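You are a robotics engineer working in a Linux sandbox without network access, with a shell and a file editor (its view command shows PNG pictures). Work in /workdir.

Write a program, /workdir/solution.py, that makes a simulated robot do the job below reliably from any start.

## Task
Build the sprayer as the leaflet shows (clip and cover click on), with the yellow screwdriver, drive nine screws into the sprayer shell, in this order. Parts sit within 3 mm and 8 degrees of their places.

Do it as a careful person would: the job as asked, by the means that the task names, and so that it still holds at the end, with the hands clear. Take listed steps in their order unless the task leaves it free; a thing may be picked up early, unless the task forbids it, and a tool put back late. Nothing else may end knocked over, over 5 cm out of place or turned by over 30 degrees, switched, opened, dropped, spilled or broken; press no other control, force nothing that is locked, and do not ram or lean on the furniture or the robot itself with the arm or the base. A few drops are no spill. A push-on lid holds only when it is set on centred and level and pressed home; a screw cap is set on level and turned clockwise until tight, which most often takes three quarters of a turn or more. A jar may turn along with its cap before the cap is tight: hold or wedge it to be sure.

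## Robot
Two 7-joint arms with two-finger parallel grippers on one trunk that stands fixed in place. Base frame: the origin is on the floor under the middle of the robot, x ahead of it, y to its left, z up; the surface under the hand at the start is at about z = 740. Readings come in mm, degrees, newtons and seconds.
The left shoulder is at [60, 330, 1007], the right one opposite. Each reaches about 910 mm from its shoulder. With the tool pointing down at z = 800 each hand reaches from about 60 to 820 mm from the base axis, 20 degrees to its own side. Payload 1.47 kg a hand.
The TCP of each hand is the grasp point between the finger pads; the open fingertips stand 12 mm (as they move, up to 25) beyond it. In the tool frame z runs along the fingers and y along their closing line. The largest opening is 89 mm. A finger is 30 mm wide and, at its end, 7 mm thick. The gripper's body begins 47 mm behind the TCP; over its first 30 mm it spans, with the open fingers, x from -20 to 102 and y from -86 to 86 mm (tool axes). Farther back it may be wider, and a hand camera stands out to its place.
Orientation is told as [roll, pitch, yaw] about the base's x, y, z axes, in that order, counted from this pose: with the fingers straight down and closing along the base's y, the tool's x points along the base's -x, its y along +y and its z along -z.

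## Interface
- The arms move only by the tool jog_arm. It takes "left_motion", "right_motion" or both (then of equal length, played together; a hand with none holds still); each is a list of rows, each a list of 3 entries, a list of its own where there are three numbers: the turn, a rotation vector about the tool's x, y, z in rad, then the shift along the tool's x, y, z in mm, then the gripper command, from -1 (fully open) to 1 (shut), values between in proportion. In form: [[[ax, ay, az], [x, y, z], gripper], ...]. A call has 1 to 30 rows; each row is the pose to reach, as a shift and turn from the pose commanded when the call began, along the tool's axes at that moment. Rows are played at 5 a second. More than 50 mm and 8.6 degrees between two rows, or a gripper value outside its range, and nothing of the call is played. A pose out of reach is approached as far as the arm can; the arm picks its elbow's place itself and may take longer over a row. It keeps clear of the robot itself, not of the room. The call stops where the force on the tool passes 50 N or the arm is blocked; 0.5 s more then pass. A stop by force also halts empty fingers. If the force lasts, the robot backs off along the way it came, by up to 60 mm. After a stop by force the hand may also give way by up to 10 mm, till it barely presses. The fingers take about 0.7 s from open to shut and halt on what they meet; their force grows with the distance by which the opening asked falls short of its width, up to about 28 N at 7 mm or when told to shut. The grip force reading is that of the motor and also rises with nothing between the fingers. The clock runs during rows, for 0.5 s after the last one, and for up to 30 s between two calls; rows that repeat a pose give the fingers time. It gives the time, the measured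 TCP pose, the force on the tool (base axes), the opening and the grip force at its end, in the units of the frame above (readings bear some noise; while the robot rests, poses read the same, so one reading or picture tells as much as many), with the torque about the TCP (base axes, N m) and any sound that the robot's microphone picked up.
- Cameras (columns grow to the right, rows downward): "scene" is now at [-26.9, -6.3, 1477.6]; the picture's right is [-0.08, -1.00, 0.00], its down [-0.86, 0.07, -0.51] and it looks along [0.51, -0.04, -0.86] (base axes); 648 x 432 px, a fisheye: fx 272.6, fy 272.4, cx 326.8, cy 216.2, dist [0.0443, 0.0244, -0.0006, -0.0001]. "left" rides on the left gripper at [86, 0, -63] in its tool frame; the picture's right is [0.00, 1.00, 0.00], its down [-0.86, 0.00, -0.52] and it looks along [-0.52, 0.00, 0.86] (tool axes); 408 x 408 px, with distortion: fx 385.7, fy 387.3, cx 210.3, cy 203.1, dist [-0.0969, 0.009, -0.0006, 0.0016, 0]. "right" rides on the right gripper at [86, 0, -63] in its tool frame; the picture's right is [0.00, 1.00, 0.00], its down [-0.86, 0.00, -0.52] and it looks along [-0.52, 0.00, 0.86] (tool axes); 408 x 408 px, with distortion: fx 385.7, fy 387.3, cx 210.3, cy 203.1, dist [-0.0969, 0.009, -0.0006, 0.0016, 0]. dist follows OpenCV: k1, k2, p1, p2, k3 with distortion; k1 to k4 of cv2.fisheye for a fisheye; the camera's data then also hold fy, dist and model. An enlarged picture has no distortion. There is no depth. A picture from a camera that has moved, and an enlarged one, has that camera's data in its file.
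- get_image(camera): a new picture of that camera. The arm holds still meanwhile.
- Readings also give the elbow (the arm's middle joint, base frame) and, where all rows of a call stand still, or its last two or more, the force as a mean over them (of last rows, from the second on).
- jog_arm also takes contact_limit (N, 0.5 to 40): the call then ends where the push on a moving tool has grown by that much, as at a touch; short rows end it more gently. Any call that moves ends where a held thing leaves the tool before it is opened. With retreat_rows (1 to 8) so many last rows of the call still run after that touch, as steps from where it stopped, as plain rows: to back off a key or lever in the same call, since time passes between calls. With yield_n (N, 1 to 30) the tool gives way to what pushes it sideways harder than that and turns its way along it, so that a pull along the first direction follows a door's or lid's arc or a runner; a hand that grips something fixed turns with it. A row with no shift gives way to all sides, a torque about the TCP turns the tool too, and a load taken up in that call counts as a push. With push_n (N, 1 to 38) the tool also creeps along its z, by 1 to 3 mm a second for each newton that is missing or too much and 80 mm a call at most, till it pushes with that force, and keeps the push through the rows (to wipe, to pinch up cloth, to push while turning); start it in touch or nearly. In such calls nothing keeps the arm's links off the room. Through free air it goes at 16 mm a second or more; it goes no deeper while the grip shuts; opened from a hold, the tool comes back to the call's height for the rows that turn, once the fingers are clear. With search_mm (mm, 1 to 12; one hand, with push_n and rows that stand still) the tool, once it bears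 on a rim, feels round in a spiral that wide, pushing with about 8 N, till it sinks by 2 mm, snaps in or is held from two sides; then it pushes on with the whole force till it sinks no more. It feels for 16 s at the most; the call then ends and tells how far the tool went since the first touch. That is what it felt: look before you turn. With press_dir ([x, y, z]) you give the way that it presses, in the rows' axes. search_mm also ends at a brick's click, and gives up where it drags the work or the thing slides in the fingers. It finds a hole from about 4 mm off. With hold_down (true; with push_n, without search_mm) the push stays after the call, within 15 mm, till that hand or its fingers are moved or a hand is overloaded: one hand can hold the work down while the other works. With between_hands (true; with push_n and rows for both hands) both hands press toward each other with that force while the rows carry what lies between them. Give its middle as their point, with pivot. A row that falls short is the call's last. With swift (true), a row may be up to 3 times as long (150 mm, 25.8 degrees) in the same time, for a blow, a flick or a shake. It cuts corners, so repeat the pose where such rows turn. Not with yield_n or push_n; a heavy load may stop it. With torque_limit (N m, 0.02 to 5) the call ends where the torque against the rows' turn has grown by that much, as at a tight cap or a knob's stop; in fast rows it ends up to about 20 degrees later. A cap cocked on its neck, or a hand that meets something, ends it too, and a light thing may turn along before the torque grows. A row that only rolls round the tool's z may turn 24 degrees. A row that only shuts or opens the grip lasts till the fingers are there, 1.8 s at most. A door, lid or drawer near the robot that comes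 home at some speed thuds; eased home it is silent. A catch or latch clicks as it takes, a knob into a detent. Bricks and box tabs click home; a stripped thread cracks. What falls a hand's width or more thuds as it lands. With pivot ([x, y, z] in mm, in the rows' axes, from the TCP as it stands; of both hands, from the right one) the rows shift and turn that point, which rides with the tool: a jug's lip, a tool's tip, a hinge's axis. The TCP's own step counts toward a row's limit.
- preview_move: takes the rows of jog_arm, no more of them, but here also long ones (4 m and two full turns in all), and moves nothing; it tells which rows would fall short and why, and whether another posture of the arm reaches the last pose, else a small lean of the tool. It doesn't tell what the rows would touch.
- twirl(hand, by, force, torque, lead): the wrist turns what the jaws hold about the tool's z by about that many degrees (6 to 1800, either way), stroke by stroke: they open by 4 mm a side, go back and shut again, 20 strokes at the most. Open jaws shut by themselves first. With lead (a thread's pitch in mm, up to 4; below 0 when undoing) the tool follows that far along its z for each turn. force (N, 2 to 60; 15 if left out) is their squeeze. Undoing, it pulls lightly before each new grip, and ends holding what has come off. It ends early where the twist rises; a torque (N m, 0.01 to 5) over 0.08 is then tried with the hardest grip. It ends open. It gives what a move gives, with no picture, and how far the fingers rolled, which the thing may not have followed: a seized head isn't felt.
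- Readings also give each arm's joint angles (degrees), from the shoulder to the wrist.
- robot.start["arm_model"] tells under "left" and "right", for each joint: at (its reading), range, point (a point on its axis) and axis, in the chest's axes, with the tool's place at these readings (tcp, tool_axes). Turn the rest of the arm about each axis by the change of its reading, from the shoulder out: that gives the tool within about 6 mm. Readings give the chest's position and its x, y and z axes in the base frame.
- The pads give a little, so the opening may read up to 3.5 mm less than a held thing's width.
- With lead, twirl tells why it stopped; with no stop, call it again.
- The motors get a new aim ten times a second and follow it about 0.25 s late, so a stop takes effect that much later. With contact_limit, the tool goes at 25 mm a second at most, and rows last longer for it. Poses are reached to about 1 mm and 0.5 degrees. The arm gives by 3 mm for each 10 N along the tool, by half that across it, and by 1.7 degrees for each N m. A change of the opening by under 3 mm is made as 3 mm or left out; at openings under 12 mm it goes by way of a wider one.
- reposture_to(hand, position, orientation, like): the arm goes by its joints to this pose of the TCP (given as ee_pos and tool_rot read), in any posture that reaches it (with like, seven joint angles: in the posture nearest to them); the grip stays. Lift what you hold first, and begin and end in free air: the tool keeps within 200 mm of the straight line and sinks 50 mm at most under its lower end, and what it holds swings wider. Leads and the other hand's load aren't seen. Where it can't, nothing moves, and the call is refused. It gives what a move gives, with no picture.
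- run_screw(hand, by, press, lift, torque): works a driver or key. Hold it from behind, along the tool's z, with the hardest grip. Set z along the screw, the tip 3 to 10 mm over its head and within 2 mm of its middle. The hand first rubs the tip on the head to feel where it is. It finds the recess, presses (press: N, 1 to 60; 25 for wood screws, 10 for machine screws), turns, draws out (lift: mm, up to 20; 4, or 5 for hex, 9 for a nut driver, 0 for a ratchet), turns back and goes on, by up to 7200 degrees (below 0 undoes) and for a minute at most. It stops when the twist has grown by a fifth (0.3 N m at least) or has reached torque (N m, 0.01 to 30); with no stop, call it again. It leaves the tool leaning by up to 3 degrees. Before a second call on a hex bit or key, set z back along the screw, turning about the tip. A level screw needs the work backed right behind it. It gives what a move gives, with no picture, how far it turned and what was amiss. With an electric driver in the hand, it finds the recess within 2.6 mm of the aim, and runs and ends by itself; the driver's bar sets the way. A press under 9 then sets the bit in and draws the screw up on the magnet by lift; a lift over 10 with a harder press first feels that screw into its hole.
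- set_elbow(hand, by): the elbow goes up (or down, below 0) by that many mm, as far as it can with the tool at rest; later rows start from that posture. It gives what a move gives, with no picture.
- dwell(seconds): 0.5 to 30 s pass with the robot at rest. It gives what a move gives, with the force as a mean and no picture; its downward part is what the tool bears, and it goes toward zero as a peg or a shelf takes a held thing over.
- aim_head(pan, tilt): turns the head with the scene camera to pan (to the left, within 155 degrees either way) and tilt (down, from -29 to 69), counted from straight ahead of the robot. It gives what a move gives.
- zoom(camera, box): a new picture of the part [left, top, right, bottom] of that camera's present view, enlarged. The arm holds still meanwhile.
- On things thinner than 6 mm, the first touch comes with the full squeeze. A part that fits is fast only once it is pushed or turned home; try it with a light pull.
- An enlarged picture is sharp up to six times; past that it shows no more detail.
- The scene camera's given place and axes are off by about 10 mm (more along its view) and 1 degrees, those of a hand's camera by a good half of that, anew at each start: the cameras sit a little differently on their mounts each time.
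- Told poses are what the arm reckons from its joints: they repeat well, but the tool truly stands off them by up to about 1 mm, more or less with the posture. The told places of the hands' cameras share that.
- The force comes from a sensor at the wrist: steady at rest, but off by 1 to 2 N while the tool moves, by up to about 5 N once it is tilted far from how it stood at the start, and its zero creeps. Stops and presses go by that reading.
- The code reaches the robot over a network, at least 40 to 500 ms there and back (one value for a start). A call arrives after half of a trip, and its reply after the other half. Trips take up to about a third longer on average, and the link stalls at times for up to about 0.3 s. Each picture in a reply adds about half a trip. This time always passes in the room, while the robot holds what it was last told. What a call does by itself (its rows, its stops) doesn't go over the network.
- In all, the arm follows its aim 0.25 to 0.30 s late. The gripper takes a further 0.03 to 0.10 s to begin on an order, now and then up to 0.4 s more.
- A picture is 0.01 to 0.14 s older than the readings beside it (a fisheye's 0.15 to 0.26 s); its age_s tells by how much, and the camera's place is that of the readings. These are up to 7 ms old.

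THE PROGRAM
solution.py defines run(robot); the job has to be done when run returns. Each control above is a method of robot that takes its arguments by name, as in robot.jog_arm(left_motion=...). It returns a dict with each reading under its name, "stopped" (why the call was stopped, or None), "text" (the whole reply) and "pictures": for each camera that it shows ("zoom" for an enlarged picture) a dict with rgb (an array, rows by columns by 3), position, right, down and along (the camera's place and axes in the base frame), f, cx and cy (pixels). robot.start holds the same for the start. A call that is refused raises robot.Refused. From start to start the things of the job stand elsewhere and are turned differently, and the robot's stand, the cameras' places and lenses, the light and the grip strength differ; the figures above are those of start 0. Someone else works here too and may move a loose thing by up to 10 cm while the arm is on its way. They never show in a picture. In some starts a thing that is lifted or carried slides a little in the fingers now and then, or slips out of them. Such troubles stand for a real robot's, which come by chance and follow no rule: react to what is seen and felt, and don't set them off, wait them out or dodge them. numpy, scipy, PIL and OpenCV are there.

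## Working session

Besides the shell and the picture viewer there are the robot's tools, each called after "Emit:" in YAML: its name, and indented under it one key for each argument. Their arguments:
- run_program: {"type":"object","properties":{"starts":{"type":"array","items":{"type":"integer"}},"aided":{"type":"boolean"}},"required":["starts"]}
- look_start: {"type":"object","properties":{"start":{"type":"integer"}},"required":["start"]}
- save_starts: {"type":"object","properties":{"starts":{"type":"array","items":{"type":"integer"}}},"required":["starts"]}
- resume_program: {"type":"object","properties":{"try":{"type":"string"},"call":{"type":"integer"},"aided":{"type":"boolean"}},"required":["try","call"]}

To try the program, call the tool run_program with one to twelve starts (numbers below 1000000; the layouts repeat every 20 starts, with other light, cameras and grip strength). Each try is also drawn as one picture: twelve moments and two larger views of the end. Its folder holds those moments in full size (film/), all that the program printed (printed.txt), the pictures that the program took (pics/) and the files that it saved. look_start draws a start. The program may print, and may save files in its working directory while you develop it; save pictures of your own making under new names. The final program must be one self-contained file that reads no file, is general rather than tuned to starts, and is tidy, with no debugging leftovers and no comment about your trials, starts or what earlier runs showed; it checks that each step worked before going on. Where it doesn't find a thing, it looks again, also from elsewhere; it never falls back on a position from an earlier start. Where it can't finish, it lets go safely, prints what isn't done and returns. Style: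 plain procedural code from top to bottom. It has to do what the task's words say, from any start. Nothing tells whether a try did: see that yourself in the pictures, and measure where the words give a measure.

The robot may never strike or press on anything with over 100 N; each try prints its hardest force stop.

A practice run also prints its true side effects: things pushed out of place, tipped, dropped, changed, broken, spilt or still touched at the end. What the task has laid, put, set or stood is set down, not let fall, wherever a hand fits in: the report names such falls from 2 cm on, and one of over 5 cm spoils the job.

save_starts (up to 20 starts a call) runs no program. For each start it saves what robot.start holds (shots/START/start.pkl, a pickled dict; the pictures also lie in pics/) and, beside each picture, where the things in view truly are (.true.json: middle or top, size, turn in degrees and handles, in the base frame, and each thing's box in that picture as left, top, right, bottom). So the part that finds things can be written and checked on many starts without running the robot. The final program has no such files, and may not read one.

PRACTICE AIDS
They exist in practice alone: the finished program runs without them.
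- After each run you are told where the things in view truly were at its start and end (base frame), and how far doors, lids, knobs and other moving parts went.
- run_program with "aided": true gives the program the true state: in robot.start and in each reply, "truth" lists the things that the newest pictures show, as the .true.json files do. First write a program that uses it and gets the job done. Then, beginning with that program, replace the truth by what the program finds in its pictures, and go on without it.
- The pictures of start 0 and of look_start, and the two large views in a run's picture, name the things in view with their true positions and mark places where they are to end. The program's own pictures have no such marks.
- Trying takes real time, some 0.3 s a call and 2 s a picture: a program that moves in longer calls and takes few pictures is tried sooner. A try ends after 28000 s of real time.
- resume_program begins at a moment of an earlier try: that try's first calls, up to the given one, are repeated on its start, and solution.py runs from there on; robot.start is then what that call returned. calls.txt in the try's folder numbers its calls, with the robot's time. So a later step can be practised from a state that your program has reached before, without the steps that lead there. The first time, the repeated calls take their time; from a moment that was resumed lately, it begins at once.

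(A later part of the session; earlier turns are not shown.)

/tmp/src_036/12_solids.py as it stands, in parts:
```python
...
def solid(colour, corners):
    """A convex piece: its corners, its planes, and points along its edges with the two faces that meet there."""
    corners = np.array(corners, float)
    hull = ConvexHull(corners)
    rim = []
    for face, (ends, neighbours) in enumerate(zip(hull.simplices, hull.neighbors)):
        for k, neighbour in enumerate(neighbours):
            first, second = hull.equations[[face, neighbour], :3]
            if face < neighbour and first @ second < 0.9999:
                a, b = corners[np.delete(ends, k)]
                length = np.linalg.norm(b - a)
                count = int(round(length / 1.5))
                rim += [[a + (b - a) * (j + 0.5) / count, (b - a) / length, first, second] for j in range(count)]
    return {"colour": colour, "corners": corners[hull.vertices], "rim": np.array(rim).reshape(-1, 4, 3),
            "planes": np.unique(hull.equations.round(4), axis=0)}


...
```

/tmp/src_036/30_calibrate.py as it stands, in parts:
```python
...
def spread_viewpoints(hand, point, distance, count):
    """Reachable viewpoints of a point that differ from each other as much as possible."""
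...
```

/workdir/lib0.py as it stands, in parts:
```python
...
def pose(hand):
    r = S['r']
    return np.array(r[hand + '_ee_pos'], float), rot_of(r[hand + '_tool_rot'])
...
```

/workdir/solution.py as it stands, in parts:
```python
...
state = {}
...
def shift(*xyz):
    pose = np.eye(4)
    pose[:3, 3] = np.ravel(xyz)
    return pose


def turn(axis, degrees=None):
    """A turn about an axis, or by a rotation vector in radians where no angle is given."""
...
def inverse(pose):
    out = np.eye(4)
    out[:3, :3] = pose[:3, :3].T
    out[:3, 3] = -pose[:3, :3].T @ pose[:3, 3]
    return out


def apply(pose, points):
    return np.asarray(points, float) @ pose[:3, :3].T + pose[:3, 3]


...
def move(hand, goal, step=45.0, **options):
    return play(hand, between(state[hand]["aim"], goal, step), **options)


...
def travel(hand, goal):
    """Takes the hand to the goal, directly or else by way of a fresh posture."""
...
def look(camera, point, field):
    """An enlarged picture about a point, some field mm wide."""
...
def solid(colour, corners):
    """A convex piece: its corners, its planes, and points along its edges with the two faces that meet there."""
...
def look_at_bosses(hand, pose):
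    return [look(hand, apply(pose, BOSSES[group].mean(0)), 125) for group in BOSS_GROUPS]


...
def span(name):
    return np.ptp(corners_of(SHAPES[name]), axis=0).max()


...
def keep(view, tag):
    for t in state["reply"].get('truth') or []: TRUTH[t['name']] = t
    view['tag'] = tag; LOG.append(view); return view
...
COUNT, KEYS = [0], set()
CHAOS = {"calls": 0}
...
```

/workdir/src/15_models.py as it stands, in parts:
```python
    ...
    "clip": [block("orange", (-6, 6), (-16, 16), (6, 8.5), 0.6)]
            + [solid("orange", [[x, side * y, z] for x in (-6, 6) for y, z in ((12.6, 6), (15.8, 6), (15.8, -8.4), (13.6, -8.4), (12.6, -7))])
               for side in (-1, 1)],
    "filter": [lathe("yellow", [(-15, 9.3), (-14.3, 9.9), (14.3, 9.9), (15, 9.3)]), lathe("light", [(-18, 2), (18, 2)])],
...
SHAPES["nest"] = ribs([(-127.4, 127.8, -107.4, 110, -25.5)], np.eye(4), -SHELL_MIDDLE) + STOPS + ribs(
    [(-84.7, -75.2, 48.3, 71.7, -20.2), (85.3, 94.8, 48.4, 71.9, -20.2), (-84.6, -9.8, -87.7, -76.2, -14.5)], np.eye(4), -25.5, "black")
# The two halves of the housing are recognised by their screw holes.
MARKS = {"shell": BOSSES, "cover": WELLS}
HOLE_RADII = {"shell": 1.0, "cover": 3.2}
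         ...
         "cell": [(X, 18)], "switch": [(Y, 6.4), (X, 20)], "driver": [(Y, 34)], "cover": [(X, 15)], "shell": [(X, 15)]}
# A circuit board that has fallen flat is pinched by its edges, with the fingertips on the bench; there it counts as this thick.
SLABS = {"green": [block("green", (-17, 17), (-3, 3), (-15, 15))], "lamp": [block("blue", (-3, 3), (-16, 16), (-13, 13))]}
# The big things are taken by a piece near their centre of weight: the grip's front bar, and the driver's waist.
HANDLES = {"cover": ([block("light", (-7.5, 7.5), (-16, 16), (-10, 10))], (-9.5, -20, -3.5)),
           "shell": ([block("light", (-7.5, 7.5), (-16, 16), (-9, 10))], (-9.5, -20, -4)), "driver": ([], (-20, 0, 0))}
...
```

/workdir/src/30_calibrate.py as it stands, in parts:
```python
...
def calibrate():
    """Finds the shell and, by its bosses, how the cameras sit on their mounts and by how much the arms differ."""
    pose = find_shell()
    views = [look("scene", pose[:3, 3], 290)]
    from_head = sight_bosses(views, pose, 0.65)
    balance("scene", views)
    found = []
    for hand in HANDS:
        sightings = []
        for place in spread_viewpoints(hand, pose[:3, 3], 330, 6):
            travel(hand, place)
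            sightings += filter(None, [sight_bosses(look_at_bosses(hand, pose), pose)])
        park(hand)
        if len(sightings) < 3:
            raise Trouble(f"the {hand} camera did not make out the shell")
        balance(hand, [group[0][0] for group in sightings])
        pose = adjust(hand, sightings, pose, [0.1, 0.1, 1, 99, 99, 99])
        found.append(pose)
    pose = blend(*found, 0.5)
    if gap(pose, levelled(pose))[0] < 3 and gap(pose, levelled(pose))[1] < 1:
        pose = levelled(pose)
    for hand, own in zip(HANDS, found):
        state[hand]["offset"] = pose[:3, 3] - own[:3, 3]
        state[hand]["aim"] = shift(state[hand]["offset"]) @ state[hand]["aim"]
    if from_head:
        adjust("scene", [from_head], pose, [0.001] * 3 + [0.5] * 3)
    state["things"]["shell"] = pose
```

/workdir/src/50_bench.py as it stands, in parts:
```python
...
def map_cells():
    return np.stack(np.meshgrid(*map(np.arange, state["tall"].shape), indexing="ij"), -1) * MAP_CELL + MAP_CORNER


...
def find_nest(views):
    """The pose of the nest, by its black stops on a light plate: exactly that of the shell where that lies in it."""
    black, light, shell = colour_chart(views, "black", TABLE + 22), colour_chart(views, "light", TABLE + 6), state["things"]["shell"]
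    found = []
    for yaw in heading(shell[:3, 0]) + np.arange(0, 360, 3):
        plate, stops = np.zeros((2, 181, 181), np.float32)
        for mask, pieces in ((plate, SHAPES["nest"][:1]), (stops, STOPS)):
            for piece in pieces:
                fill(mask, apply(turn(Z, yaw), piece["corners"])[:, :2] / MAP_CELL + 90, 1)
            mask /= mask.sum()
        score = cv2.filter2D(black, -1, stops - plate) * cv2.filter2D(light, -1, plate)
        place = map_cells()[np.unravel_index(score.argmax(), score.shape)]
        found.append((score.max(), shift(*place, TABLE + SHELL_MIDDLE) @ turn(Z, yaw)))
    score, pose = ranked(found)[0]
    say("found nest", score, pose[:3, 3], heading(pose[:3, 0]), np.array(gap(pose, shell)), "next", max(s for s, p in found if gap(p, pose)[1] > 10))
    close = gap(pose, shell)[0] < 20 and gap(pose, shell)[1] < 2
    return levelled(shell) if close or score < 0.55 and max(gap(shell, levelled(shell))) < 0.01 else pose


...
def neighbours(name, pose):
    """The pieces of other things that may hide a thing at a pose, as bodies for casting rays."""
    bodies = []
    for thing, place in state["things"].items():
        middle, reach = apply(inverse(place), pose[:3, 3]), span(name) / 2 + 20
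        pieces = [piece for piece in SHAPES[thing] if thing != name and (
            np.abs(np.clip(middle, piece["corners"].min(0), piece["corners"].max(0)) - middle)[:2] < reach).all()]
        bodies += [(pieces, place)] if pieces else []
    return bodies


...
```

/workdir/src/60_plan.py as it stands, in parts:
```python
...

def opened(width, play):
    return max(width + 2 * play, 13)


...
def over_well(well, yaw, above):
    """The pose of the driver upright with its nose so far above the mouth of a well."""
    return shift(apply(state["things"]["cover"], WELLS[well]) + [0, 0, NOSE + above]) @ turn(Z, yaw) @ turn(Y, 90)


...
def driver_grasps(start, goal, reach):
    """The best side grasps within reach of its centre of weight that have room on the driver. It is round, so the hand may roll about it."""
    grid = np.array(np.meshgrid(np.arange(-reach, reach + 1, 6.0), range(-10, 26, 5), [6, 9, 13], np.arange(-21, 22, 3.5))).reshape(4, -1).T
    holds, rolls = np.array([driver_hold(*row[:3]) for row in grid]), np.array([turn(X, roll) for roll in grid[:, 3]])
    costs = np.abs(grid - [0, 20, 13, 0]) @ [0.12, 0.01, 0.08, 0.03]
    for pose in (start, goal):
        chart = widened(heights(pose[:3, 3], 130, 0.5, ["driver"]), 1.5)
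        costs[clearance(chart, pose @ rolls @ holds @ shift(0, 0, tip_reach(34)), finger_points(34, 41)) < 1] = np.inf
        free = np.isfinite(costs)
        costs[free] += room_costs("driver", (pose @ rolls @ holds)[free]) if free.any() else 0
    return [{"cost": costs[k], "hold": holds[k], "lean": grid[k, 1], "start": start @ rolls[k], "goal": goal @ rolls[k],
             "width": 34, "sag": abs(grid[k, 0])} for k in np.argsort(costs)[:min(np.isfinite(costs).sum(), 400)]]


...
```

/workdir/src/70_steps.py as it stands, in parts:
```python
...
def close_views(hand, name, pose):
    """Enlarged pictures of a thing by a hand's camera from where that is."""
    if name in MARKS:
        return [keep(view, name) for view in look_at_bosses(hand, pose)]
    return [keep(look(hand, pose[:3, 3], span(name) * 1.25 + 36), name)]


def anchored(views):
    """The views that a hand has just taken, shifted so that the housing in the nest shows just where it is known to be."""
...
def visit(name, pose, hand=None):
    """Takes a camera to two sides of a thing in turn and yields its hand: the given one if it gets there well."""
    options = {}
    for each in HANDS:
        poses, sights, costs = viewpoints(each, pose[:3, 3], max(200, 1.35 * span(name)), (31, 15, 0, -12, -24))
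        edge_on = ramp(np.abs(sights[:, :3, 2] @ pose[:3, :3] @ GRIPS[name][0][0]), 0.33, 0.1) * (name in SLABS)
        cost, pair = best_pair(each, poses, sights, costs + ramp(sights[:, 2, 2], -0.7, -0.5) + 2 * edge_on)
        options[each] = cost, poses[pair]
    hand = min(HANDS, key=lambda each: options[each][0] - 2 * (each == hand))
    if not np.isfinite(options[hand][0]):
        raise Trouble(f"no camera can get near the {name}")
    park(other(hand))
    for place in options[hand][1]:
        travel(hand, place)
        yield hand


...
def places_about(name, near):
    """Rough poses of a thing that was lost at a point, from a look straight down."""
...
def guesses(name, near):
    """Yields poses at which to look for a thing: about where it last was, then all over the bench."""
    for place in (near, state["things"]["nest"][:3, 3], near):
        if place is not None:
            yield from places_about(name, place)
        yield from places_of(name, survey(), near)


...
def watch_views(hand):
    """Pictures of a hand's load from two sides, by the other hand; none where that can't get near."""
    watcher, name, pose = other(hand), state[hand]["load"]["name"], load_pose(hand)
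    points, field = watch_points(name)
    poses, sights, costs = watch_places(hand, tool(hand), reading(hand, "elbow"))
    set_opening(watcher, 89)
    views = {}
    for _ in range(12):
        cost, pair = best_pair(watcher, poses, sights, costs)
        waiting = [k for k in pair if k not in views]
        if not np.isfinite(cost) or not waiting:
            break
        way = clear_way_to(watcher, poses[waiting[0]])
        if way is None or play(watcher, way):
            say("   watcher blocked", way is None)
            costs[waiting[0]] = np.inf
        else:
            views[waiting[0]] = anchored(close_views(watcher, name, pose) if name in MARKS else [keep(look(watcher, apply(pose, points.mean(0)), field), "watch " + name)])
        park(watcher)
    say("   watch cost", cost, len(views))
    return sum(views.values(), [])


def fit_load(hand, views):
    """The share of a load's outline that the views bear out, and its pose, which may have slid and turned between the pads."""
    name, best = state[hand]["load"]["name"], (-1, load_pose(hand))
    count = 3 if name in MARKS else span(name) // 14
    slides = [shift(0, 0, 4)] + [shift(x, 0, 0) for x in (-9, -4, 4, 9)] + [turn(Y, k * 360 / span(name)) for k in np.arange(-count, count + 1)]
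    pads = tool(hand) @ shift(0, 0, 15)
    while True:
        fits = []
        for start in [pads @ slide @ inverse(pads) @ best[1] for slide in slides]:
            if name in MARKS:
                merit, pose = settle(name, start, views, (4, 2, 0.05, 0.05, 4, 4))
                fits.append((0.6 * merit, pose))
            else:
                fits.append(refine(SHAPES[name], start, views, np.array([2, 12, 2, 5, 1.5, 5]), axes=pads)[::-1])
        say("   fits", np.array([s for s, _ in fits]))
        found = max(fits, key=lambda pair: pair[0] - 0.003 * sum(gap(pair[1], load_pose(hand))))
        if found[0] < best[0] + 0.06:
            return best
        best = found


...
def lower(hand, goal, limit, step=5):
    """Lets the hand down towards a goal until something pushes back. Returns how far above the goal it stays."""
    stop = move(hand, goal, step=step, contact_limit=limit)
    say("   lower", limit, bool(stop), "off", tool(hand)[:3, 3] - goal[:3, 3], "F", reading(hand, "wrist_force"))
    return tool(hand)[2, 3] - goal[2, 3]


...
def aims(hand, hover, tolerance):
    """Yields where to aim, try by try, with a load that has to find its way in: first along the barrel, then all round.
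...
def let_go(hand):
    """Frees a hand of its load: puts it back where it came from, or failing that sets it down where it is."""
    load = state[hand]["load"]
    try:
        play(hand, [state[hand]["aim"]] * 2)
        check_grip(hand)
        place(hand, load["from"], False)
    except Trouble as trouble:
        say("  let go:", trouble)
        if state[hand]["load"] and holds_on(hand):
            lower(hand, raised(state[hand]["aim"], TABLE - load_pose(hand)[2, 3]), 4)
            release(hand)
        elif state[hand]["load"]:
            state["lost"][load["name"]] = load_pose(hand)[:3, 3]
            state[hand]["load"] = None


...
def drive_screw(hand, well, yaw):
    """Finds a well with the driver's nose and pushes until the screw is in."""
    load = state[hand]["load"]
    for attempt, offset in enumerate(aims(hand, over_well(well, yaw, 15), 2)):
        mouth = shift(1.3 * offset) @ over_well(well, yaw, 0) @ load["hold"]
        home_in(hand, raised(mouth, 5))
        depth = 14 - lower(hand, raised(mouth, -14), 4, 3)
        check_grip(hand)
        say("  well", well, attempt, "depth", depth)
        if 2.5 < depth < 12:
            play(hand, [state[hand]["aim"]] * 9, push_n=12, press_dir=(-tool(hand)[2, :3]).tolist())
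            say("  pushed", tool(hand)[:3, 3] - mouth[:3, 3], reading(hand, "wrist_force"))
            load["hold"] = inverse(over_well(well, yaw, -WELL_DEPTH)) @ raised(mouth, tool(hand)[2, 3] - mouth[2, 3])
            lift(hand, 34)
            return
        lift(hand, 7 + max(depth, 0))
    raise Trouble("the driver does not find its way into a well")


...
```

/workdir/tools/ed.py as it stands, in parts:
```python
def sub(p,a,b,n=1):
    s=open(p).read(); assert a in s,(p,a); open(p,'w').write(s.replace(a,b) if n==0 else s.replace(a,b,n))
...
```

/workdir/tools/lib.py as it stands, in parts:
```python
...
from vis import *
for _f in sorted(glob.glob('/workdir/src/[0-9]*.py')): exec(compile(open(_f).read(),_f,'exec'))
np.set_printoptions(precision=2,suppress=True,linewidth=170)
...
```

```bash
cd /workdir && cat > /tmp/p6.py <<'EOF'
exec(open('/workdir/tools/ed.py').read())
p='/workdir/src/70_steps.py'
sub(p,'''            views[waiting[0]] = anchored(close_views(watcher, name, pose) if name in MARKS else [keep(look(watcher, apply(pose, points.mean(0)), field), "watch " + name)])
''','''            middle = apply(pose, points.mean(0))
            views[waiting[0]] = anchored(close_views(watcher, name, pose) if name in MARKS else [keep(look(watcher, middle, field), "watch")])
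''')
sub(p,'''    slides = [shift(0, 0, 4)] + [shift(x, 0, 0) for x in (-9, -4, 4, 9)] + [turn(Y, k * 360 / span(name)) for k in np.arange(-count, count + 1)]
''','''    slides = [shift(0, 0, 4)] + [shift(x, 0, 0) for x in (-9, -4, 4, 9)]
    slides += [turn(Y, k * 360 / span(name)) for k in np.arange(-count, count + 1)]
''')
p='/workdir/src/15_models.py'
sub(p,'''            + [solid("orange", [[x, side * y, z] for x in (-6, 6) for y, z in ((12.6, 6), (15.8, 6), (15.8, -8.4), (13.6, -8.4), (12.6, -7))])
               for side in (-1, 1)],''','''            + [solid("orange", [[x, side * y, z] for x in (-6, 6)
                                for y, z in ((12.6, 6), (15.8, 6), (15.8, -8.4), (13.6, -8.4), (12.6, -7))]) for side in (-1, 1)],''')
sub(p,'''    [(-84.7, -75.2, 48.3, 71.7, -20.2), (85.3, 94.8, 48.4, 71.9, -20.2), (-84.6, -9.8, -87.7, -76.2, -14.5)], np.eye(4), -25.5, "black")
''','''    [(-84.7, -75.2, 48.3, 71.7, -20.2), (85.3, 94.8, 48.4, 71.9, -20.2), (-84.6, -9.8, -87.7, -76.2, -14.5)], np.eye(4), -25.5, "black")

''')
sub(p,'''# A circuit board that''','''
# A circuit board that''')
sub(p,'''# The big things are taken''','''
# The big things are taken''')
p='/workdir/src/60_plan.py'
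sub(p,'''"""The best side grasps within reach of its centre of weight that have room on the driver. It is round, so the hand may roll about it."""''','''"""The best side grasps on the driver within reach of its centre of weight. It is round, so the hand may roll about it."""''')
EOF
python /tmp/p6.py; sed -n 85,92p src/15_models.py | cut -c1-160
cat > tools/final.py <<'EOF'
"""Strips the development aids from src and writes the final file."""
import ast, glob, re, sys, builtins
src = "".join(open(f).read() for f in sorted(glob.glob('/workdir/src/[0-9]*.py')))
drop = re.compile(r'^\s*(say\(|checkpoint\(|COUNT\[|KEYS\.|extra = \{k|if extra and KEYS|if reply\["stopped"\] and "as much|keep\(\{|views\[0\]\["fit"\]|view\["fit"\]|view\["mouth"\]|if CHAOS)')
tree = ast.parse(src); lines = src.split("\n"); gone = set()
for node in ast.walk(tree):
    if isinstance(node, ast.stmt) and drop.match(lines[node.lineno - 1]) and node.col_offset == len(lines[node.lineno - 1]) - len(lines[node.lineno - 1].lstrip()):
        gone |= set(range(node.lineno - 1, node.end_lineno))
src = "\n".join(l for i, l in enumerate(lines) if i not in gone)
while True:
    calls = [n for n in ast.walk(ast.parse(src)) if isinstance(n, ast.Call) and getattr(n.func, 'id', '') == 'keep']
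    if not calls: break
    src = src.replace(ast.get_source_segment(src, calls[0]), ast.get_source_segment(src, calls[0].args[0]), 1)
for a, b in [("[view for view in look_at_bosses(hand, pose)]", "look_at_bosses(hand, pose)"),
             ("for attempt, offset in enumerate(aims(hand, over_well(well, yaw, 15), 2)):", "for offset in aims(hand, over_well(well, yaw, 15), 2):"),
             ("    stop = move(hand, goal, step=step, contact_limit=limit)\n", "    move(hand, goal, step=step, contact_limit=limit)\n"),
             ("    except Trouble as trouble:\n        if state[hand][\"load\"] and holds_on", "    except Trouble:\n        if state[hand][\"load\"] and holds_on")]:
    assert a in src, a
    src = src.replace(a, b)
src = src.rstrip() + "\n"
tree = ast.parse(src)
top = {}
for n in tree.body:
    if isinstance(n, (ast.FunctionDef, ast.ClassDef)): top[n.name] = n
    elif isinstance(n, (ast.Import, ast.ImportFrom)): top.update({(a.asname or a.name): n for a in n.names})
    elif isinstance(n, ast.Assign): top.update({x.id: n for t in n.targets for x in ast.walk(t) if isinstance(x, ast.Name) and isinstance(x.ctx, ast.Store)})
used = {x.id for x in ast.walk(tree) if isinstance(x, ast.Name) and isinstance(x.ctx, ast.Load)}
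print("unused globals:", [k for k in top if k not in used and k != 'run'])
for f in [n for n in tree.body if isinstance(n, ast.FunctionDef)]:
    stores = {x.id for x in ast.walk(f) if isinstance(x, ast.Name) and isinstance(x.ctx, ast.Store)} | {a.arg for x in ast.walk(f) if isinstance(x, ast.arguments) for a in x.args + [v for v in (x.vararg, x.kwarg) if v]}
    stores |= {x.name for x in ast.walk(f) if isinstance(x, (ast.ExceptHandler, ast.FunctionDef)) and x.name and x is not f}
    loads = {x.id for x in ast.walk(f) if isinstance(x, ast.Name) and isinstance(x.ctx, ast.Load)}
    if stores - loads - {'_'}: print("unused in", f.name, stores - loads - {'_'})
    if loads - stores - set(top) - set(dir(builtins)): print("UNDEFINED in", f.name, loads - stores - set(top) - set(dir(builtins)))
    if stores & set(top): print("shadows in", f.name, stores & set(top))
print("long lines:", [i + 1 for i, l in enumerate(src.split("\n")) if len(l) > 140], "lines:", src.count("\n"))
open(sys.argv[1] if len(sys.argv) > 1 else '/workdir/solution.py', 'w').write(src)
EOF
python tools/final.py /tmp/final.py; tools/build.sh
```

```text
STOPS = ribs([(*row, 5.2) for row in (
    (-121, -111.3, 45.2, 74.8), (113.2, 122.8, 45.5, 75), (-69.7, -40.2, 93.1, 102.9), (60.4, 90.1, 92.3, 101.9),
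    (82.4, 105, 18.6, 28.9), (-103, -93.5, -64.7, -40.2), (-1.6, 8.5, -64.7, -40.2), (-59.5, -30.1, -102, -92.3))], np.eye(4), -25.5, "black")
SHAPES["nest"] = ribs([(-127.4, 127.8, -107.4, 110, -25.5)], np.eye(4), -SHELL_MIDDLE) + STOPS + ribs(
    [(-84.7, -75.2, 48.3, 71.7, -20.2), (85.3, 94.8, 48.4, 71.9, -20.2), (-84.6, -9.8, -87.7, -76.2, -14.5)], np.eye(4), -25.5, "black")

# The two halves of the housing are recognised by their screw holes.
MARKS = {"shell": BOSSES, "cover": WELLS}
unused globals: []
shadows in solid {'neighbours'}
shadows in calibrate {'place'}
shadows in find_nest {'place'}
shadows in neighbours {'place'}
shadows in opened {'play'}
shadows in visit {'place'}
shadows in guesses {'place'}
long lines: [572] lines: 2266
built
```

```bash
cd /workdir && cat > /tmp/p7.py <<'EOF'
exec(open('/workdir/tools/ed.py').read())
sub('/workdir/src/15_models.py',''', (-59.5, -30.1, -102, -92.3))], np.eye(4), -25.5, "black")''',''', (-59.5, -30.1, -102, -92.3))],
    np.eye(4), -25.5, "black")''')
sub('/workdir/src/12_solids.py','(ends, neighbours) in','(ends, adjacent) in')
sub('/workdir/src/12_solids.py','enumerate(neighbours)','enumerate(adjacent)')
sub('/workdir/src/30_calibrate.py','''for place in spread_viewpoints(hand, pose[:3, 3], 330, 6):
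            travel(hand, place)''','''for station in spread_viewpoints(hand, pose[:3, 3], 330, 6):
            travel(hand, station)''')
p='/workdir/src/50_bench.py'
sub(p,'''place = map_cells()[np.unravel_index(score.argmax(), score.shape)]
        found.append((score.max(), shift(*place,''','''middle = map_cells()[np.unravel_index(score.argmax(), score.shape)]
        found.append((score.max(), shift(*middle,''')
sub(p,'for thing, place in state["things"].items():\n        middle, reach = apply(inverse(place),','for thing, where in state["things"].items():\n        middle, reach = apply(inverse(where),')
sub(p,'[(pieces, place)] if pieces','[(pieces, where)] if pieces')
sub('/workdir/src/60_plan.py','def opened(width, play):\n    return max(width + 2 * play, 13)','def opened(width, margin):\n    return max(width + 2 * margin, 13)')
p='/workdir/src/70_steps.py'
sub(p,'for place in options[hand][1]:\n        travel(hand, place)','for station in options[hand][1]:\n        travel(hand, station)')
sub(p,'''for place in (near, state["things"]["nest"][:3, 3], near):
        if place is not None:
            yield from places_about(name, place)''','''for point in (near, state["things"]["nest"][:3, 3], near):
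        if point is not None:
            yield from places_about(name, point)''')
EOF
python /tmp/p7.py; python tools/final.py /tmp/final.py; tools/build.sh
```

```text
unused globals: []
long lines: [] lines: 2267
built
```

Emit:
run_program:
  starts: [52,53,54,55,56,57,58,59,60,61,62,68]

```text
start 52: the program ran to its end; ended at 1512 s after 963 calls; force stops 0; side effects: none; picture: runs/039_start52/film.png
truly, at the start (base frame, mm): pump motor middle [545.0, 269.0, 760.0], turned -98.0 degrees; pump head middle [367.0, 337.0, 756.0], turned 50.0 degrees; green circuit board middle [537.0, 134.0, 763.0], turned -93.0 degrees; line filter middle [479.0, 273.0, 758.0], turned -98.0 degrees; brass jet middle [475.0, 202.0, 755.0], turned 87.0 degrees; blue lamp board middle [471.0, 133.0, 761.0], turned -93.0 degrees; red contact middle [428.0, 229.0, 762.0], turned -93.0 degrees; black contact middle [378.0, 232.0, 762.0], turned -93.0 degrees; sprayer cell middle [405.0, 287.0, 757.0], turned -93.0 degrees; teal micro switch middle [569.0, 213.0, 756.0], turned 112.0 degrees; orange motor clip middle [331.0, 18.0, 746.0], turned 43.0 degrees; sprayer cover middle [475.0, -418.0, 753.0], turned -104.0 degrees; yellow screwdriver middle [713.0, -312.0, 757.0], turned 129.0 degrees; sprayer shell middle [503.0, -100.0, 771.0], turned -90.0 degrees; grey parts board middle [465.0, 205.0, 749.0], turned -93.0 degrees
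truly, at the end (base frame, mm): pump motor middle [564.0, -23.0, 778.0], turned -91.0 degrees; pump head middle [564.0, -58.0, 779.0], turned -90.0 degrees; green circuit board middle [562.0, -98.0, 779.0], turned -90.0 degrees; line filter middle [564.0, -138.0, 781.0], turned -91.0 degrees; brass jet middle [564.0, -183.0, 783.0], turned -91.0 degrees; blue lamp board middle [564.0, -190.0, 786.0], turned -90.0 degrees; red contact middle [509.0, -24.0, 777.0], turned -90.0 degrees; black contact middle [438.0, -25.0, 777.0], turned -90.0 degrees; sprayer cell middle [473.0, -24.0, 780.0], turned -90.0 degrees; teal micro switch middle [526.0, -63.0, 782.0], turned -90.0 degrees; sprayer cover middle [504.0, -99.0, 794.0], turned -90.0 degrees; yellow screwdriver middle [710.0, -313.0, 757.0], turned 129.0 degrees; sprayer shell middle [504.0, -100.0, 774.0], turned -90.0 degrees
Stopped: a well of the cover was not made out. Not done: screws.

start 53: the program ran to its end; ended at 1628 s after 911 calls; force stops 0; side effects: none; picture: runs/039_start53/film.png
truly, at the start (base frame, mm): pump motor middle [483.0, 180.0, 760.0], turned -101.0 degrees; pump head middle [566.0, 97.0, 753.0], turned 60.0 degrees; green circuit board middle [481.0, 44.0, 763.0], turned -90.0 degrees; line filter middle [416.0, 181.0, 758.0], turned -101.0 degrees; brass jet middle [416.0, 110.0, 755.0], turned 90.0 degrees; blue lamp board middle [416.0, 41.0, 761.0], turned -90.0 degrees; red contact middle [368.0, 135.0, 762.0], turned -90.0 degrees; black contact middle [318.0, 135.0, 762.0], turned -90.0 degrees; sprayer cell middle [342.0, 191.0, 757.0], turned -90.0 degrees; teal micro switch middle [256.0, 161.0, 750.0], turned 89.0 degrees; orange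 motor clip middle [435.0, 322.0, 746.0], turned 27.0 degrees; sprayer cover middle [471.0, -460.0, 753.0], turned 170.0 degrees; yellow screwdriver middle [614.0, 2.0, 757.0], turned -170.0 degrees; sprayer shell middle [453.0, -150.0, 771.0], turned -90.0 degrees; grey parts board middle [406.0, 113.0, 749.0], turned -90.0 degrees
truly, at the end (base frame, mm): sprayer cover middle [453.0, -149.0, 791.0], turned -90.0 degrees; yellow screwdriver middle [614.0, 2.0, 757.0], turned -169.0 degrees; sprayer shell middle [453.0, -150.0, 771.0], turned -90.0 degrees

start 54: the program did not end by itself; ended at 841 s after 382 calls; force stops 0; side effects: none; picture: runs/039_start54/film.png
truly, at the start (base frame, mm): pump motor middle [648.0, 293.0, 760.0], turned -100.0 degrees; pump head middle [401.0, 280.0, 753.0], turned 36.0 degrees; green circuit board middle [646.0, 157.0, 763.0], turned -90.0 degrees; line filter middle [581.0, 293.0, 758.0], turned -100.0 degrees; brass jet middle [581.0, 222.0, 755.0], turned 91.0 degrees; blue lamp board middle [581.0, 153.0, 761.0], turned -90.0 degrees; red contact middle [533.0, 247.0, 762.0], turned -90.0 degrees; black contact middle [483.0, 247.0, 762.0], turned -90.0 degrees; sprayer cell middle [507.0, 303.0, 757.0], turned -90.0 degrees; teal micro switch middle [560.0, 356.0, 743.0], turned -169.0 degrees; orange motor clip middle [712.0, 279.0, 746.0], turned -35.0 degrees; sprayer cover middle [528.0, -335.0, 753.0], turned -90.0 degrees; yellow screwdriver middle [375.0, 18.0, 757.0], turned 161.0 degrees; sprayer shell middle [603.0, -50.0, 771.0], turned -90.0 degrees; grey parts board middle [571.0, 225.0, 749.0], turned -90.0 degrees
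truly, at the end (base frame, mm): pump motor middle [663.0, 27.0, 778.0], turned -81.0 degrees; pump head middle [663.0, -9.0, 778.0], turned -90.0 degrees; green circuit board middle [661.0, -48.0, 777.0], turned -90.0 degrees; line filter middle [664.0, -89.0, 778.0], turned -81.0 degrees; brass jet middle [664.0, -134.0, 778.0], turned 5.0 degrees; blue lamp board middle [664.0, -140.0, 781.0], turned -90.0 degrees; red contact middle [533.0, 247.0, 762.0], turned -90.0 degrees; black contact middle [528.0, 70.0, 762.0], turned -90.0 degrees; sprayer cell middle [507.0, 303.0, 757.0], turned -90.0 degrees; teal micro switch middle [560.0, 356.0, 743.0], turned -169.0 degrees; orange motor clip middle [663.0, 27.0, 784.0], turned -89.0 degrees; sprayer cover middle [528.0, -335.0, 753.0], turned -90.0 degrees; yellow screwdriver middle [375.0, 18.0, 757.0], turned 161.0 degrees; sprayer shell middle [603.0, -50.0, 771.0], turned -90.0 degrees; leaflet middle [912.0, 90.0, 873.0], turned -90.0 degrees; grey parts board middle [570.0, 225.0, 749.0], turned -90.0 degrees

start 55: the program ran to its end; ended at 1516 s after 817 calls; force stops 0; side effects: none; picture: runs/039_start55/film.png
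truly, at the start (base frame, mm): pump motor middle [453.0, 230.0, 760.0], turned -84.0 degrees; pump head middle [586.0, 72.0, 753.0], turned 42.0 degrees; green circuit board middle [491.0, 100.0, 763.0], turned -73.0 degrees; line filter middle [389.0, 211.0, 758.0], turned -84.0 degrees; brass jet middle [410.0, 143.0, 755.0], turned 107.0 degrees; blue lamp board middle [430.0, 77.0, 761.0], turned -73.0 degrees; red contact middle [356.0, 153.0, 762.0], turned -73.0 degrees; black contact middle [308.0, 138.0, 762.0], turned -73.0 degrees; sprayer cell middle [315.0, 199.0, 757.0], turned -73.0 degrees; orange motor clip middle [621.0, 129.0, 746.0], turned 57.0 degrees; sprayer cover middle [477.0, -475.0, 753.0], turned -149.0 degrees; yellow screwdriver middle [621.0, -124.0, 757.0], turned 7.0 degrees; sprayer shell middle [453.0, -150.0, 771.0], turned -90.0 degrees; grey parts board middle [399.0, 143.0, 749.0], turned -73.0 degrees
truly, at the end (base frame, mm): pump motor middle [513.0, -73.0, 778.0], turned -71.0 degrees; pump head middle [513.0, -109.0, 778.0], turned -90.0 degrees; green circuit board middle [511.0, -147.0, 777.0], turned -90.0 degrees; line filter middle [513.0, -188.0, 778.0], turned -72.0 degrees; brass jet middle [513.0, -233.0, 778.0], turned 24.0 degrees; blue lamp board middle [513.0, -240.0, 781.0], turned -90.0 degrees; red contact middle [459.0, -74.0, 777.0], turned -90.0 degrees; black contact middle [388.0, -75.0, 777.0], turned -91.0 degrees; sprayer cell middle [424.0, -74.0, 780.0], turned -90.0 degrees; orange motor clip middle [513.0, -73.0, 784.0], turned -90.0 degrees; sprayer cover middle [453.0, -149.0, 791.0], turned -90.0 degrees; yellow screwdriver middle [621.0, -124.0, 757.0], turned 7.0 degrees; sprayer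 shell middle [453.0, -149.0, 771.0], turned -90.0 degrees

start 56: the program ran to its end; ended at 1185 s after 703 calls; force stops 0; side effects: none; picture: runs/039_start56/film.png
truly, at the start (base frame, mm): pump motor middle [548.0, 235.0, 760.0], turned -108.0 degrees; pump head middle [658.0, -116.0, 753.0], turned -66.0 degrees; green circuit board middle [531.0, 100.0, 763.0], turned -96.0 degrees; line filter middle [482.0, 242.0, 758.0], turned -108.0 degrees; brass jet middle [474.0, 172.0, 755.0], turned 84.0 degrees; blue lamp board middle [466.0, 103.0, 761.0], turned -96.0 degrees; red contact middle [429.0, 202.0, 762.0], turned -96.0 degrees; black contact middle [379.0, 208.0, 762.0], turned -96.0 degrees; sprayer cell middle [409.0, 260.0, 757.0], turned -96.0 degrees; teal micro switch middle [625.0, 181.0, 750.0], turned 165.0 degrees; orange motor clip middle [591.0, 240.0, 750.0], turned -6.0 degrees; sprayer cover middle [562.0, -488.0, 753.0], turned 35.0 degrees; yellow screwdriver middle [435.0, -276.0, 757.0], turned -52.0 degrees; sprayer shell middle [503.0, -100.0, 771.0], turned -90.0 degrees; grey parts board middle [464.0, 176.0, 749.0], turned -96.0 degrees
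truly, at the end (base frame, mm): pump motor middle [563.0, -23.0, 778.0], turned -59.0 degrees; green circuit board middle [561.0, -97.0, 777.0], turned -90.0 degrees; line filter middle [564.0, -139.0, 778.0], turned -58.0 degrees; brass jet middle [564.0, -184.0, 778.0], turned 13.0 degrees; blue lamp board middle [563.0, -190.0, 781.0], turned -90.0 degrees; red contact middle [508.0, -25.0, 777.0], turned -89.0 degrees; black contact middle [437.0, -25.0, 777.0], turned -90.0 degrees; sprayer cell middle [473.0, -25.0, 780.0], turned -89.0 degrees; teal micro switch middle [525.0, -62.0, 780.0], turned -90.0 degrees; orange motor clip middle [563.0, -23.0, 784.0], turned -89.0 degrees; sprayer cover middle [503.0, -99.0, 791.0], turned -90.0 degrees; yellow screwdriver middle [434.0, -277.0, 757.0], turned -51.0 degrees; sprayer shell middle [503.0, -100.0, 771.0], turned -90.0 degrees

start 57: the program ran to its end; ended at 1819 s after 1089 calls; force stops 0; side effects: none; picture: runs/039_start57/film.png
truly, at the start (base frame, mm): pump motor middle [476.0, 293.0, 760.0], turned -103.0 degrees; pump head middle [276.0, -39.0, 753.0], turned -67.0 degrees; green circuit board middle [469.0, 157.0, 763.0], turned -92.0 degrees; line filter middle [409.0, 296.0, 758.0], turned -103.0 degrees; brass jet middle [407.0, 225.0, 755.0], turned 89.0 degrees; red contact middle [360.0, 251.0, 762.0], turned -92.0 degrees; black contact middle [310.0, 253.0, 762.0], turned -92.0 degrees; sprayer cell middle [336.0, 308.0, 757.0], turned -92.0 degrees; teal micro switch middle [445.0, 231.0, 756.0], turned 105.0 degrees; orange motor clip middle [568.0, 369.0, 746.0], turned 24.0 degrees; sprayer cover middle [378.0, -438.0, 753.0], turned -11.0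 degrees; yellow screwdriver middle [589.0, -342.0, 757.0], turned -17.0 degrees; sprayer shell middle [453.0, -50.0, 771.0], turned -90.0 degrees; grey parts board middle [396.0, 228.0, 749.0], turned -92.0 degrees; leaflet middle [736.0, 33.0, 873.0], turned -88.0 degrees; motor stock box middle [763.0, 460.0, 770.0], turned -88.0 degrees
truly, at the end (base frame, mm): pump motor middle [513.0, 27.0, 778.0], turned -71.0 degrees; line filter middle [514.0, -88.0, 778.0], turned -71.0 degrees; brass jet middle [514.0, -133.0, 778.0], turned 1.0 degrees; teal micro switch middle [475.0, -13.0, 780.0], turned -90.0 degrees; orange motor clip middle [513.0, 27.0, 784.0], turned -89.0 degrees; sprayer cover middle [453.0, -50.0, 791.0], turned -90.0 degrees; yellow screwdriver middle [590.0, -343.0, 757.0], turned -17.0 degrees; sprayer shell middle [453.0, -50.0, 771.0], turned -90.0 degrees; grey parts board middle [397.0, 228.0, 749.0], turned -92.0 degrees

start 58: the program ran to its end; ended at 2078 s after 948 calls; force stops 0; side effects: none; picture: runs/039_start58/film.png
truly, at the start (base frame, mm): pump motor middle [617.0, 243.0, 760.0], turned -93.0 degrees; pump head middle [747.0, -12.0, 753.0], turned 107.0 degrees; green circuit board middle [632.0, 108.0, 763.0], turned -83.0 degrees; line filter middle [551.0, 235.0, 758.0], turned -93.0 degrees; brass jet middle [560.0, 165.0, 755.0], turned 98.0 degrees; blue lamp board middle [568.0, 96.0, 761.0], turned -83.0 degrees; red contact middle [509.0, 183.0, 762.0], turned -83.0 degrees; black contact middle [459.0, 177.0, 762.0], turned -83.0 degrees; sprayer cell middle [476.0, 236.0, 757.0], turned -83.0 degrees; teal micro switch middle [563.0, 303.0, 750.0], turned 177.0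 degrees; orange motor clip middle [805.0, 5.0, 746.0], turned -161.0 degrees; sprayer cover middle [496.0, -409.0, 753.0], turned -89.0 degrees; yellow screwdriver middle [656.0, -373.0, 757.0], turned -2.0 degrees; sprayer shell middle [603.0, -100.0, 771.0], turned -90.0 degrees; grey parts board middle [549.0, 166.0, 749.0], turned -83.0 degrees
truly, at the end (base frame, mm): pump motor middle [663.0, -23.0, 778.0], turned -66.0 degrees; pump head middle [663.0, -59.0, 778.0], turned -90.0 degrees; green circuit board middle [661.0, -97.0, 777.0], turned -90.0 degrees; line filter middle [664.0, -139.0, 778.0], turned -67.0 degrees; brass jet middle [663.0, -183.0, 778.0], turned 26.0 degrees; blue lamp board middle [663.0, -190.0, 781.0], turned -90.0 degrees; red contact middle [609.0, -25.0, 777.0], turned 90.0 degrees; black contact middle [537.0, -25.0, 777.0], turned -90.0 degrees; sprayer cell middle [574.0, -24.0, 780.0], turned -90.0 degrees; teal micro switch middle [625.0, -63.0, 780.0], turned -90.0 degrees; orange motor clip middle [663.0, -23.0, 784.0], turned -90.0 degrees; sprayer cover middle [603.0, -99.0, 791.0], turned -90.0 degrees; yellow screwdriver middle [656.0, -372.0, 757.0], turned -2.0 degrees; sprayer shell middle [603.0, -99.0, 771.0], turned -90.0 degrees

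start 59: the simulator could not run this start; take another

start 60: the program ran to its end; ended at 1560 s after 793 calls; force stops 0; side effects: none; picture: runs/039_start60/film.png
truly, at the start (base frame, mm): pump motor middle [628.0, 226.0, 760.0], turned -107.0 degrees; pump head middle [517.0, 357.0, 753.0], turned 29.0 degrees; green circuit board middle [612.0, 91.0, 763.0], turned -96.0 degrees; line filter middle [562.0, 233.0, 758.0], turned -107.0 degrees; brass jet middle [554.0, 162.0, 755.0], turned 85.0 degrees; blue lamp board middle [547.0, 94.0, 761.0], turned -96.0 degrees; red contact middle [509.0, 192.0, 762.0], turned -96.0 degrees; black contact middle [459.0, 197.0, 762.0], turned -96.0 degrees; sprayer cell middle [489.0, 250.0, 757.0], turned -96.0 degrees; teal micro switch middle [400.0, -25.0, 750.0], turned 58.0 degrees; orange motor clip middle [373.0, 224.0, 746.0], turned 131.0 degrees; sprayer cover middle [447.0, -426.0, 753.0], turned -128.0 degrees; yellow screwdriver middle [699.0, -345.0, 757.0], turned -75.0 degrees; sprayer shell middle [553.0, -100.0, 771.0], turned -90.0 degrees; grey parts board middle [544.0, 166.0, 749.0], turned -96.0 degrees; leaflet middle [819.0, 9.0, 873.0], turned -79.0 degrees
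truly, at the end (base frame, mm): pump motor middle [614.0, -23.0, 778.0], turned -78.0 degrees; pump head middle [613.0, -59.0, 778.0], turned -90.0 degrees; green circuit board middle [611.0, -98.0, 777.0], turned -90.0 degrees; line filter middle [613.0, -138.0, 778.0], turned -78.0 degrees; brass jet middle [613.0, -183.0, 778.0], turned -35.0 degrees; blue lamp board middle [613.0, -190.0, 781.0], turned -90.0 degrees; red contact middle [559.0, -24.0, 777.0], turned -90.0 degrees; black contact middle [488.0, -24.0, 777.0], turned -89.0 degrees; sprayer cell middle [524.0, -24.0, 780.0], turned -90.0 degrees; orange motor clip middle [613.0, -23.0, 784.0], turned -90.0 degrees; sprayer cover middle [553.0, -99.0, 791.0], turned -90.0 degrees; yellow screwdriver middle [700.0, -344.0, 757.0], turned -74.0 degrees; sprayer shell middle [553.0, -100.0, 771.0], turned -90.0 degrees

start 61: the simulator could not run this start; take another

start 62: the program ran to its end; ended at 1266 s after 746 calls; force stops 0; side effects: none; picture: runs/039_start62/film.png
truly, at the start (base frame, mm): pump motor middle [619.0, 350.0, 760.0], turned -112.0 degrees; pump head middle [479.0, 284.0, 759.0], turned -44.0 degrees; green circuit board middle [579.0, 220.0, 763.0], turned -106.0 degrees; line filter middle [555.0, 369.0, 758.0], turned -112.0 degrees; brass jet middle [535.0, 301.0, 755.0], turned 74.0 degrees; blue lamp board middle [516.0, 234.0, 761.0], turned -106.0 degrees; red contact middle [496.0, 338.0, 762.0], turned -106.0 degrees; black contact middle [448.0, 352.0, 762.0], turned -106.0 degrees; sprayer cell middle [487.0, 399.0, 757.0], turned -106.0 degrees; orange motor clip middle [686.0, 45.0, 746.0], turned -121.0 degrees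; sprayer cover middle [461.0, -274.0, 753.0], turned -131.0 degrees; yellow screwdriver middle [727.0, -186.0, 757.0], turned 41.0 degrees; sprayer shell middle [503.0, 0.0, 771.0], turned -90.0 degrees; grey parts board middle [526.0, 306.0, 749.0], turned -106.0 degrees; leaflet middle [822.0, 164.0, 873.0], turned -89.0 degrees
truly, at the end (base frame, mm): pump motor middle [562.0, 77.0, 778.0], turned -72.0 degrees; pump head middle [563.0, 41.0, 778.0], turned -89.0 degrees; green circuit board middle [561.0, 3.0, 777.0], turned -90.0 degrees; line filter middle [564.0, -38.0, 778.0], turned -7.0 degrees; brass jet middle [562.0, -83.0, 778.0], turned 0.0 degrees; blue lamp board middle [563.0, -90.0, 781.0], turned -90.0 degrees; red contact middle [508.0, 76.0, 777.0], turned -90.0 degrees; black contact middle [437.0, 76.0, 777.0], turned -90.0 degrees; sprayer cell middle [472.0, 76.0, 780.0], turned -90.0 degrees; orange motor clip middle [563.0, 77.0, 784.0], turned -90.0 degrees; sprayer cover middle [503.0, 1.0, 791.0], turned -90.0 degrees; yellow screwdriver middle [727.0, -186.0, 757.0], turned 42.0 degrees; sprayer shell middle [503.0, 0.0, 771.0], turned -90.0 degrees; grey parts board middle [526.0, 306.0, 749.0], turned -106.0 degrees

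start 68: the simulator could not run this start; take another
```

```bash
cd /workdir && python tools/summ.py 039 2>&1 | grep -v "placed [a-z]* 1 \|plan clip\|watch cost\|level False" | cut -c1-300 | head -120; grep -l "BUG\|FAILED" runs/039_*/out.txt
```

```text
## 039_start52
   screws | well 5 1 depth -10.7
   screws | well 5 2 depth -10.7
   screws | well 5 3 depth -10.8
   screws | well 5 4 depth -10.6
   screws | well 5 5 depth -10.6
   screws | well 5 6 depth -10.5
   screws | well 5 7 depth -10.8
   screws | well 5 8 depth -9.42
   screws | well 5 9 depth -9.42
   screws | well 5 10 depth -9.92
   screws | well 5 11 depth -10.02
   screws | well 5 12 depth -9.32
   screws | well 5 13 depth -9.52
   screws | well 5 14 depth -9.52
   screws | well 5 15 depth -9.82
   screws | well 5 16 depth -9.62
   screws | well 5 17 depth -9.62
   screws | well 5 18 depth -9.92
   screws | well 5 19 depth -9.72
   screws | TROUBLE the driver does not find its way into a well 1254.9
   screws | TROUBLE a well of the cover was not made out 1334.0
   screws | TROUBLE a well of the cover was not made out 1351.8
   screws | TROUBLE a well of the cover was not made out 1373.1
   screws | TROUBLE a well of the cover was not made out 1391.9
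   screws | TROUBLE a well of the cover was not made out 1410.0
   screws | TROUBLE a well of the cover was not made out 1425.7
   screws | TROUBLE a well of the cover was not made out 1443.2
   screws | TROUBLE a well of the cover was not made out 1459.2
   screws | TROUBLE a well of the cover was not made out 1474.4
   screws | TROUBLE a well of the cover was not made out 1491.4
   screws | TROUBLE a well of the cover was not made out 1507.5
   screws | FAILED a well of the cover was not made out
   screws | DONE ['cover'] 1511.8 269.2
   screws min 0.38
## 039_start53
   head | plan head left False 1.76 28 0.0 hold [0
   clip | TROUBLE the fingers met something beside the clip 298.7
   clip | NEW KEYS [('left hand out of reach, approached as far as the arm can', 'row 2 (row 2: the arm would meet the other arm; short by 20.0 mm and 0.0 degrees)')]
   black | TROUBLE the right hand was stopped on its way: stopped in row 5 (right hand): the held thing left the tool; the commanded pose is now the measured one 583.2
   black | let go: the black has slipped out of the fingers
   black | spots black [[214.52, -64.06, 745.0], [373.28, -3.78, 745.0], [391.43, -121.23, 782.66], [448.19, -125.51, 782.66], [469.29, -88.19, 782.67], [424.34, -125.41, 785.0]] ne
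   red | TROUBLE the right hand was stopped on its way: stopped in row 8 (right hand): the held thing left the tool; the commanded pose is now the measured one 698.5
   red | let go: the red has slipped out of the fingers
   red | spots red [[456.81, -76.12, 781.66]] near [458.91, -74.76, 816.75]
   screws | DONE ['screws'] 1627.9 330.51
   screws min 0.36
## 039_start54
   black | TROUBLE the left hand was stopped on its way: stopped in row 8 (left hand): the held thing left the tool; the commanded pose is now the measured one 604.5
   black | let go: the black has slipped out of the fingers
   black | spots black [[363.13, -48.5, 763.08], [643.03, -100.23, 785.0], [675.56, -35.22, 785.0], [644.63, -67.31, 785.0], [638.79, 11.22, 785.0], [616.88, -33.46, 785.0]] near [5
   black | inspect black left 0.27 [355.46, -41.44, 754.38] [-176.65, 18.07, -53.37] moved [13.57, 168.95] grou
   black | inspect black right 1.11 [639.85, -105.93, 780.9] [-90.28, 6.03, -171.65] moved [7.7, 169.85] ground
   black | TROUBLE there is no way to grasp the black 649.9
   black | inspect black right 1.17 [640.51, -105.01, 781.8] [85.38, 4.54, 174.28] moved [1.44, 176.99] ground 
   black | TROUBLE there is no way to grasp the black 693.7
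   black | inspect black right 1.25 [640.91, -104.53, 782.24] [85.57, 5.28, 173.6] moved [0.77, 1.03] ground [0
   black | TROUBLE there is no way to grasp the black 736.6
   black | inspect black right 1.33 [656.57, -123.5, 760.51] [132.4, -0.45, -178.53] moved [32.82, 47.45] groun
   black | TROUBLE there is no way to grasp the black 797.5
## 039_start55
   jet | TROUBLE the fingers missed the jet 522.6
   screws | DONE ['screws'] 1515.5 275.7
   screws min 0.37
## 039_start56
   screws | DONE ['screws'] 1185.1 219.44
   screws min 0.42
## 039_start57
   head | inspect head left 1.24 [275.09, -39.11, 754.67] [-67.74, -0.57, -0.02] moved [2.58, 1.05] ground [0.
   switch | placed switch 2 4.41 [0.14, -0.78, 4.56]
   switch | placed switch 3 4.31 [0.5, -1.0, 4.34]
   switch | placed switch 4 4.61 [0.36, -0.95, 4.6]
   switch | placed switch 5 4.61 [-0.18, -0.9, 4.64]
   switch | placed switch 6 4.71 [0.17, -1.1, 4.74]
   switch | placed switch 7 4.51 [0.33, -1.06, 4.49]
   switch | placed switch 8 4.77 [0.62, -1.2, 4.79]
   switch | placed switch 9 6.87 [0.29, 0.8, 6.89]
   switch | placed switch 10 4.77 [0.74, -1.05, 4.76]
   switch | placed switch 11 4.77 [1.04, -1.26, 4.76]
   switch | placed switch 12 4.46 [-0.22, -0.81, 4.58]
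   switch | placed switch 13 6.86 [1.92, 0.57, 6.92]
   switch | placed switch 14 4.26 [-0.48, -0.93, 4.32]
   switch | placed switch 15 4.56 [0.49, -0.88, 4.59]
   switch | placed switch 16 4.36 [0.29, -0.88, 4.39]
   switch | placed switch 17 4.46 [-0.02, -0.98, 4.49]
   switch | placed switch 18 4.26 [0.4, -0.99, 4.23]
   switch | placed switch 19 4.26 [0.5, -1.14, 4.26]
   switch | TROUBLE the switch does not go down into its place 1008.3
   switch | placed switch 2 1.68 [-0.23, 0.85, 1.65]
   switch | inspect switch left 1.33 [441.13, 232.86, 757.32] [106.92, 0.71, 0.14] moved [2.5, 179.81] ground [0
   screws | well 3 1 depth 6.94
   screws | DONE ['screws'] 1819.0 312.15
   screws min 0.43
## 039_start58
   head | plan head right False 2.06 28 0.0 hold [
   red | TROUBLE the left hand was stopped on its way: stopped in row 1 (left hand): the held thing left the tool; the commanded pose is now the measured one 838.6
   red | let go: the red has slipped out of the fingers
   red | spots red [[511.05, 169.01, 751.07]] near [512.15, 175.78, 787.57]
   red | plan red left False 6.35 4.5 0.0 hold [2
   red | refused
   red | via (450, 260, 940) True
   cover | TROUBLE the right hand was stopped on its way: stopped in row 4 (right hand): the held thing left the tool; the commanded pose is now the measured one 1377.9
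   cover | let go: the cover has slipped out of the fingers
   screws | DONE ['screws'] 2078.1 280.37
   screws min 0.53
## 039_start59
   head | plan head left False 2.16 28 0.0 hold [0
   head | inspect head right 0.7 [426.49, 36.7, 753.39] [150.1, -0.73, -0.28] moved [0.59, 0.62] ground [0.39,
   head | spots head [[419.03, 89.42, 745.0], [531.01, -20.56, 781.65], [422.88, -30.39, 745.0], [429.02, -78.03, 779.47], [610.51, -14.19, 785.0], [305.25, 90.99, 745.0]] near [42
   lamp | inspect lamp left 1.36 [564.49, 136.35, 763.01] [-81.09, 0.34, -0.12] moved [2.85, 0.36] ground [0.0
   switch | inspect switch left 1.22 [679.11, 51.43, 743.08] [8.29, -0.35, -90.08] moved [9.42, 89.04] ground [0
   switch | plan switch left False 7.77 20 0.0 hold 
   switch | TROUBLE the fingers met something beside the switch 768.8
   switch | plan switch left False 9.77 20 0.0 hold 
   switch | TROUBLE the fingers met something beside the switch 800.1
   switch | plan switch left False 10.66 20 0.0 hold
   switch | TROUBLE the fingers met something beside the switch 849.1
   switch | plan switch left False 12.64 20 0.0 hold
   switch | TROUBLE the fingers met something beside the switch 897.8
   switch | plan switch left False 14.66 20 0.0 hold
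runs/039_start52/out.txt
```

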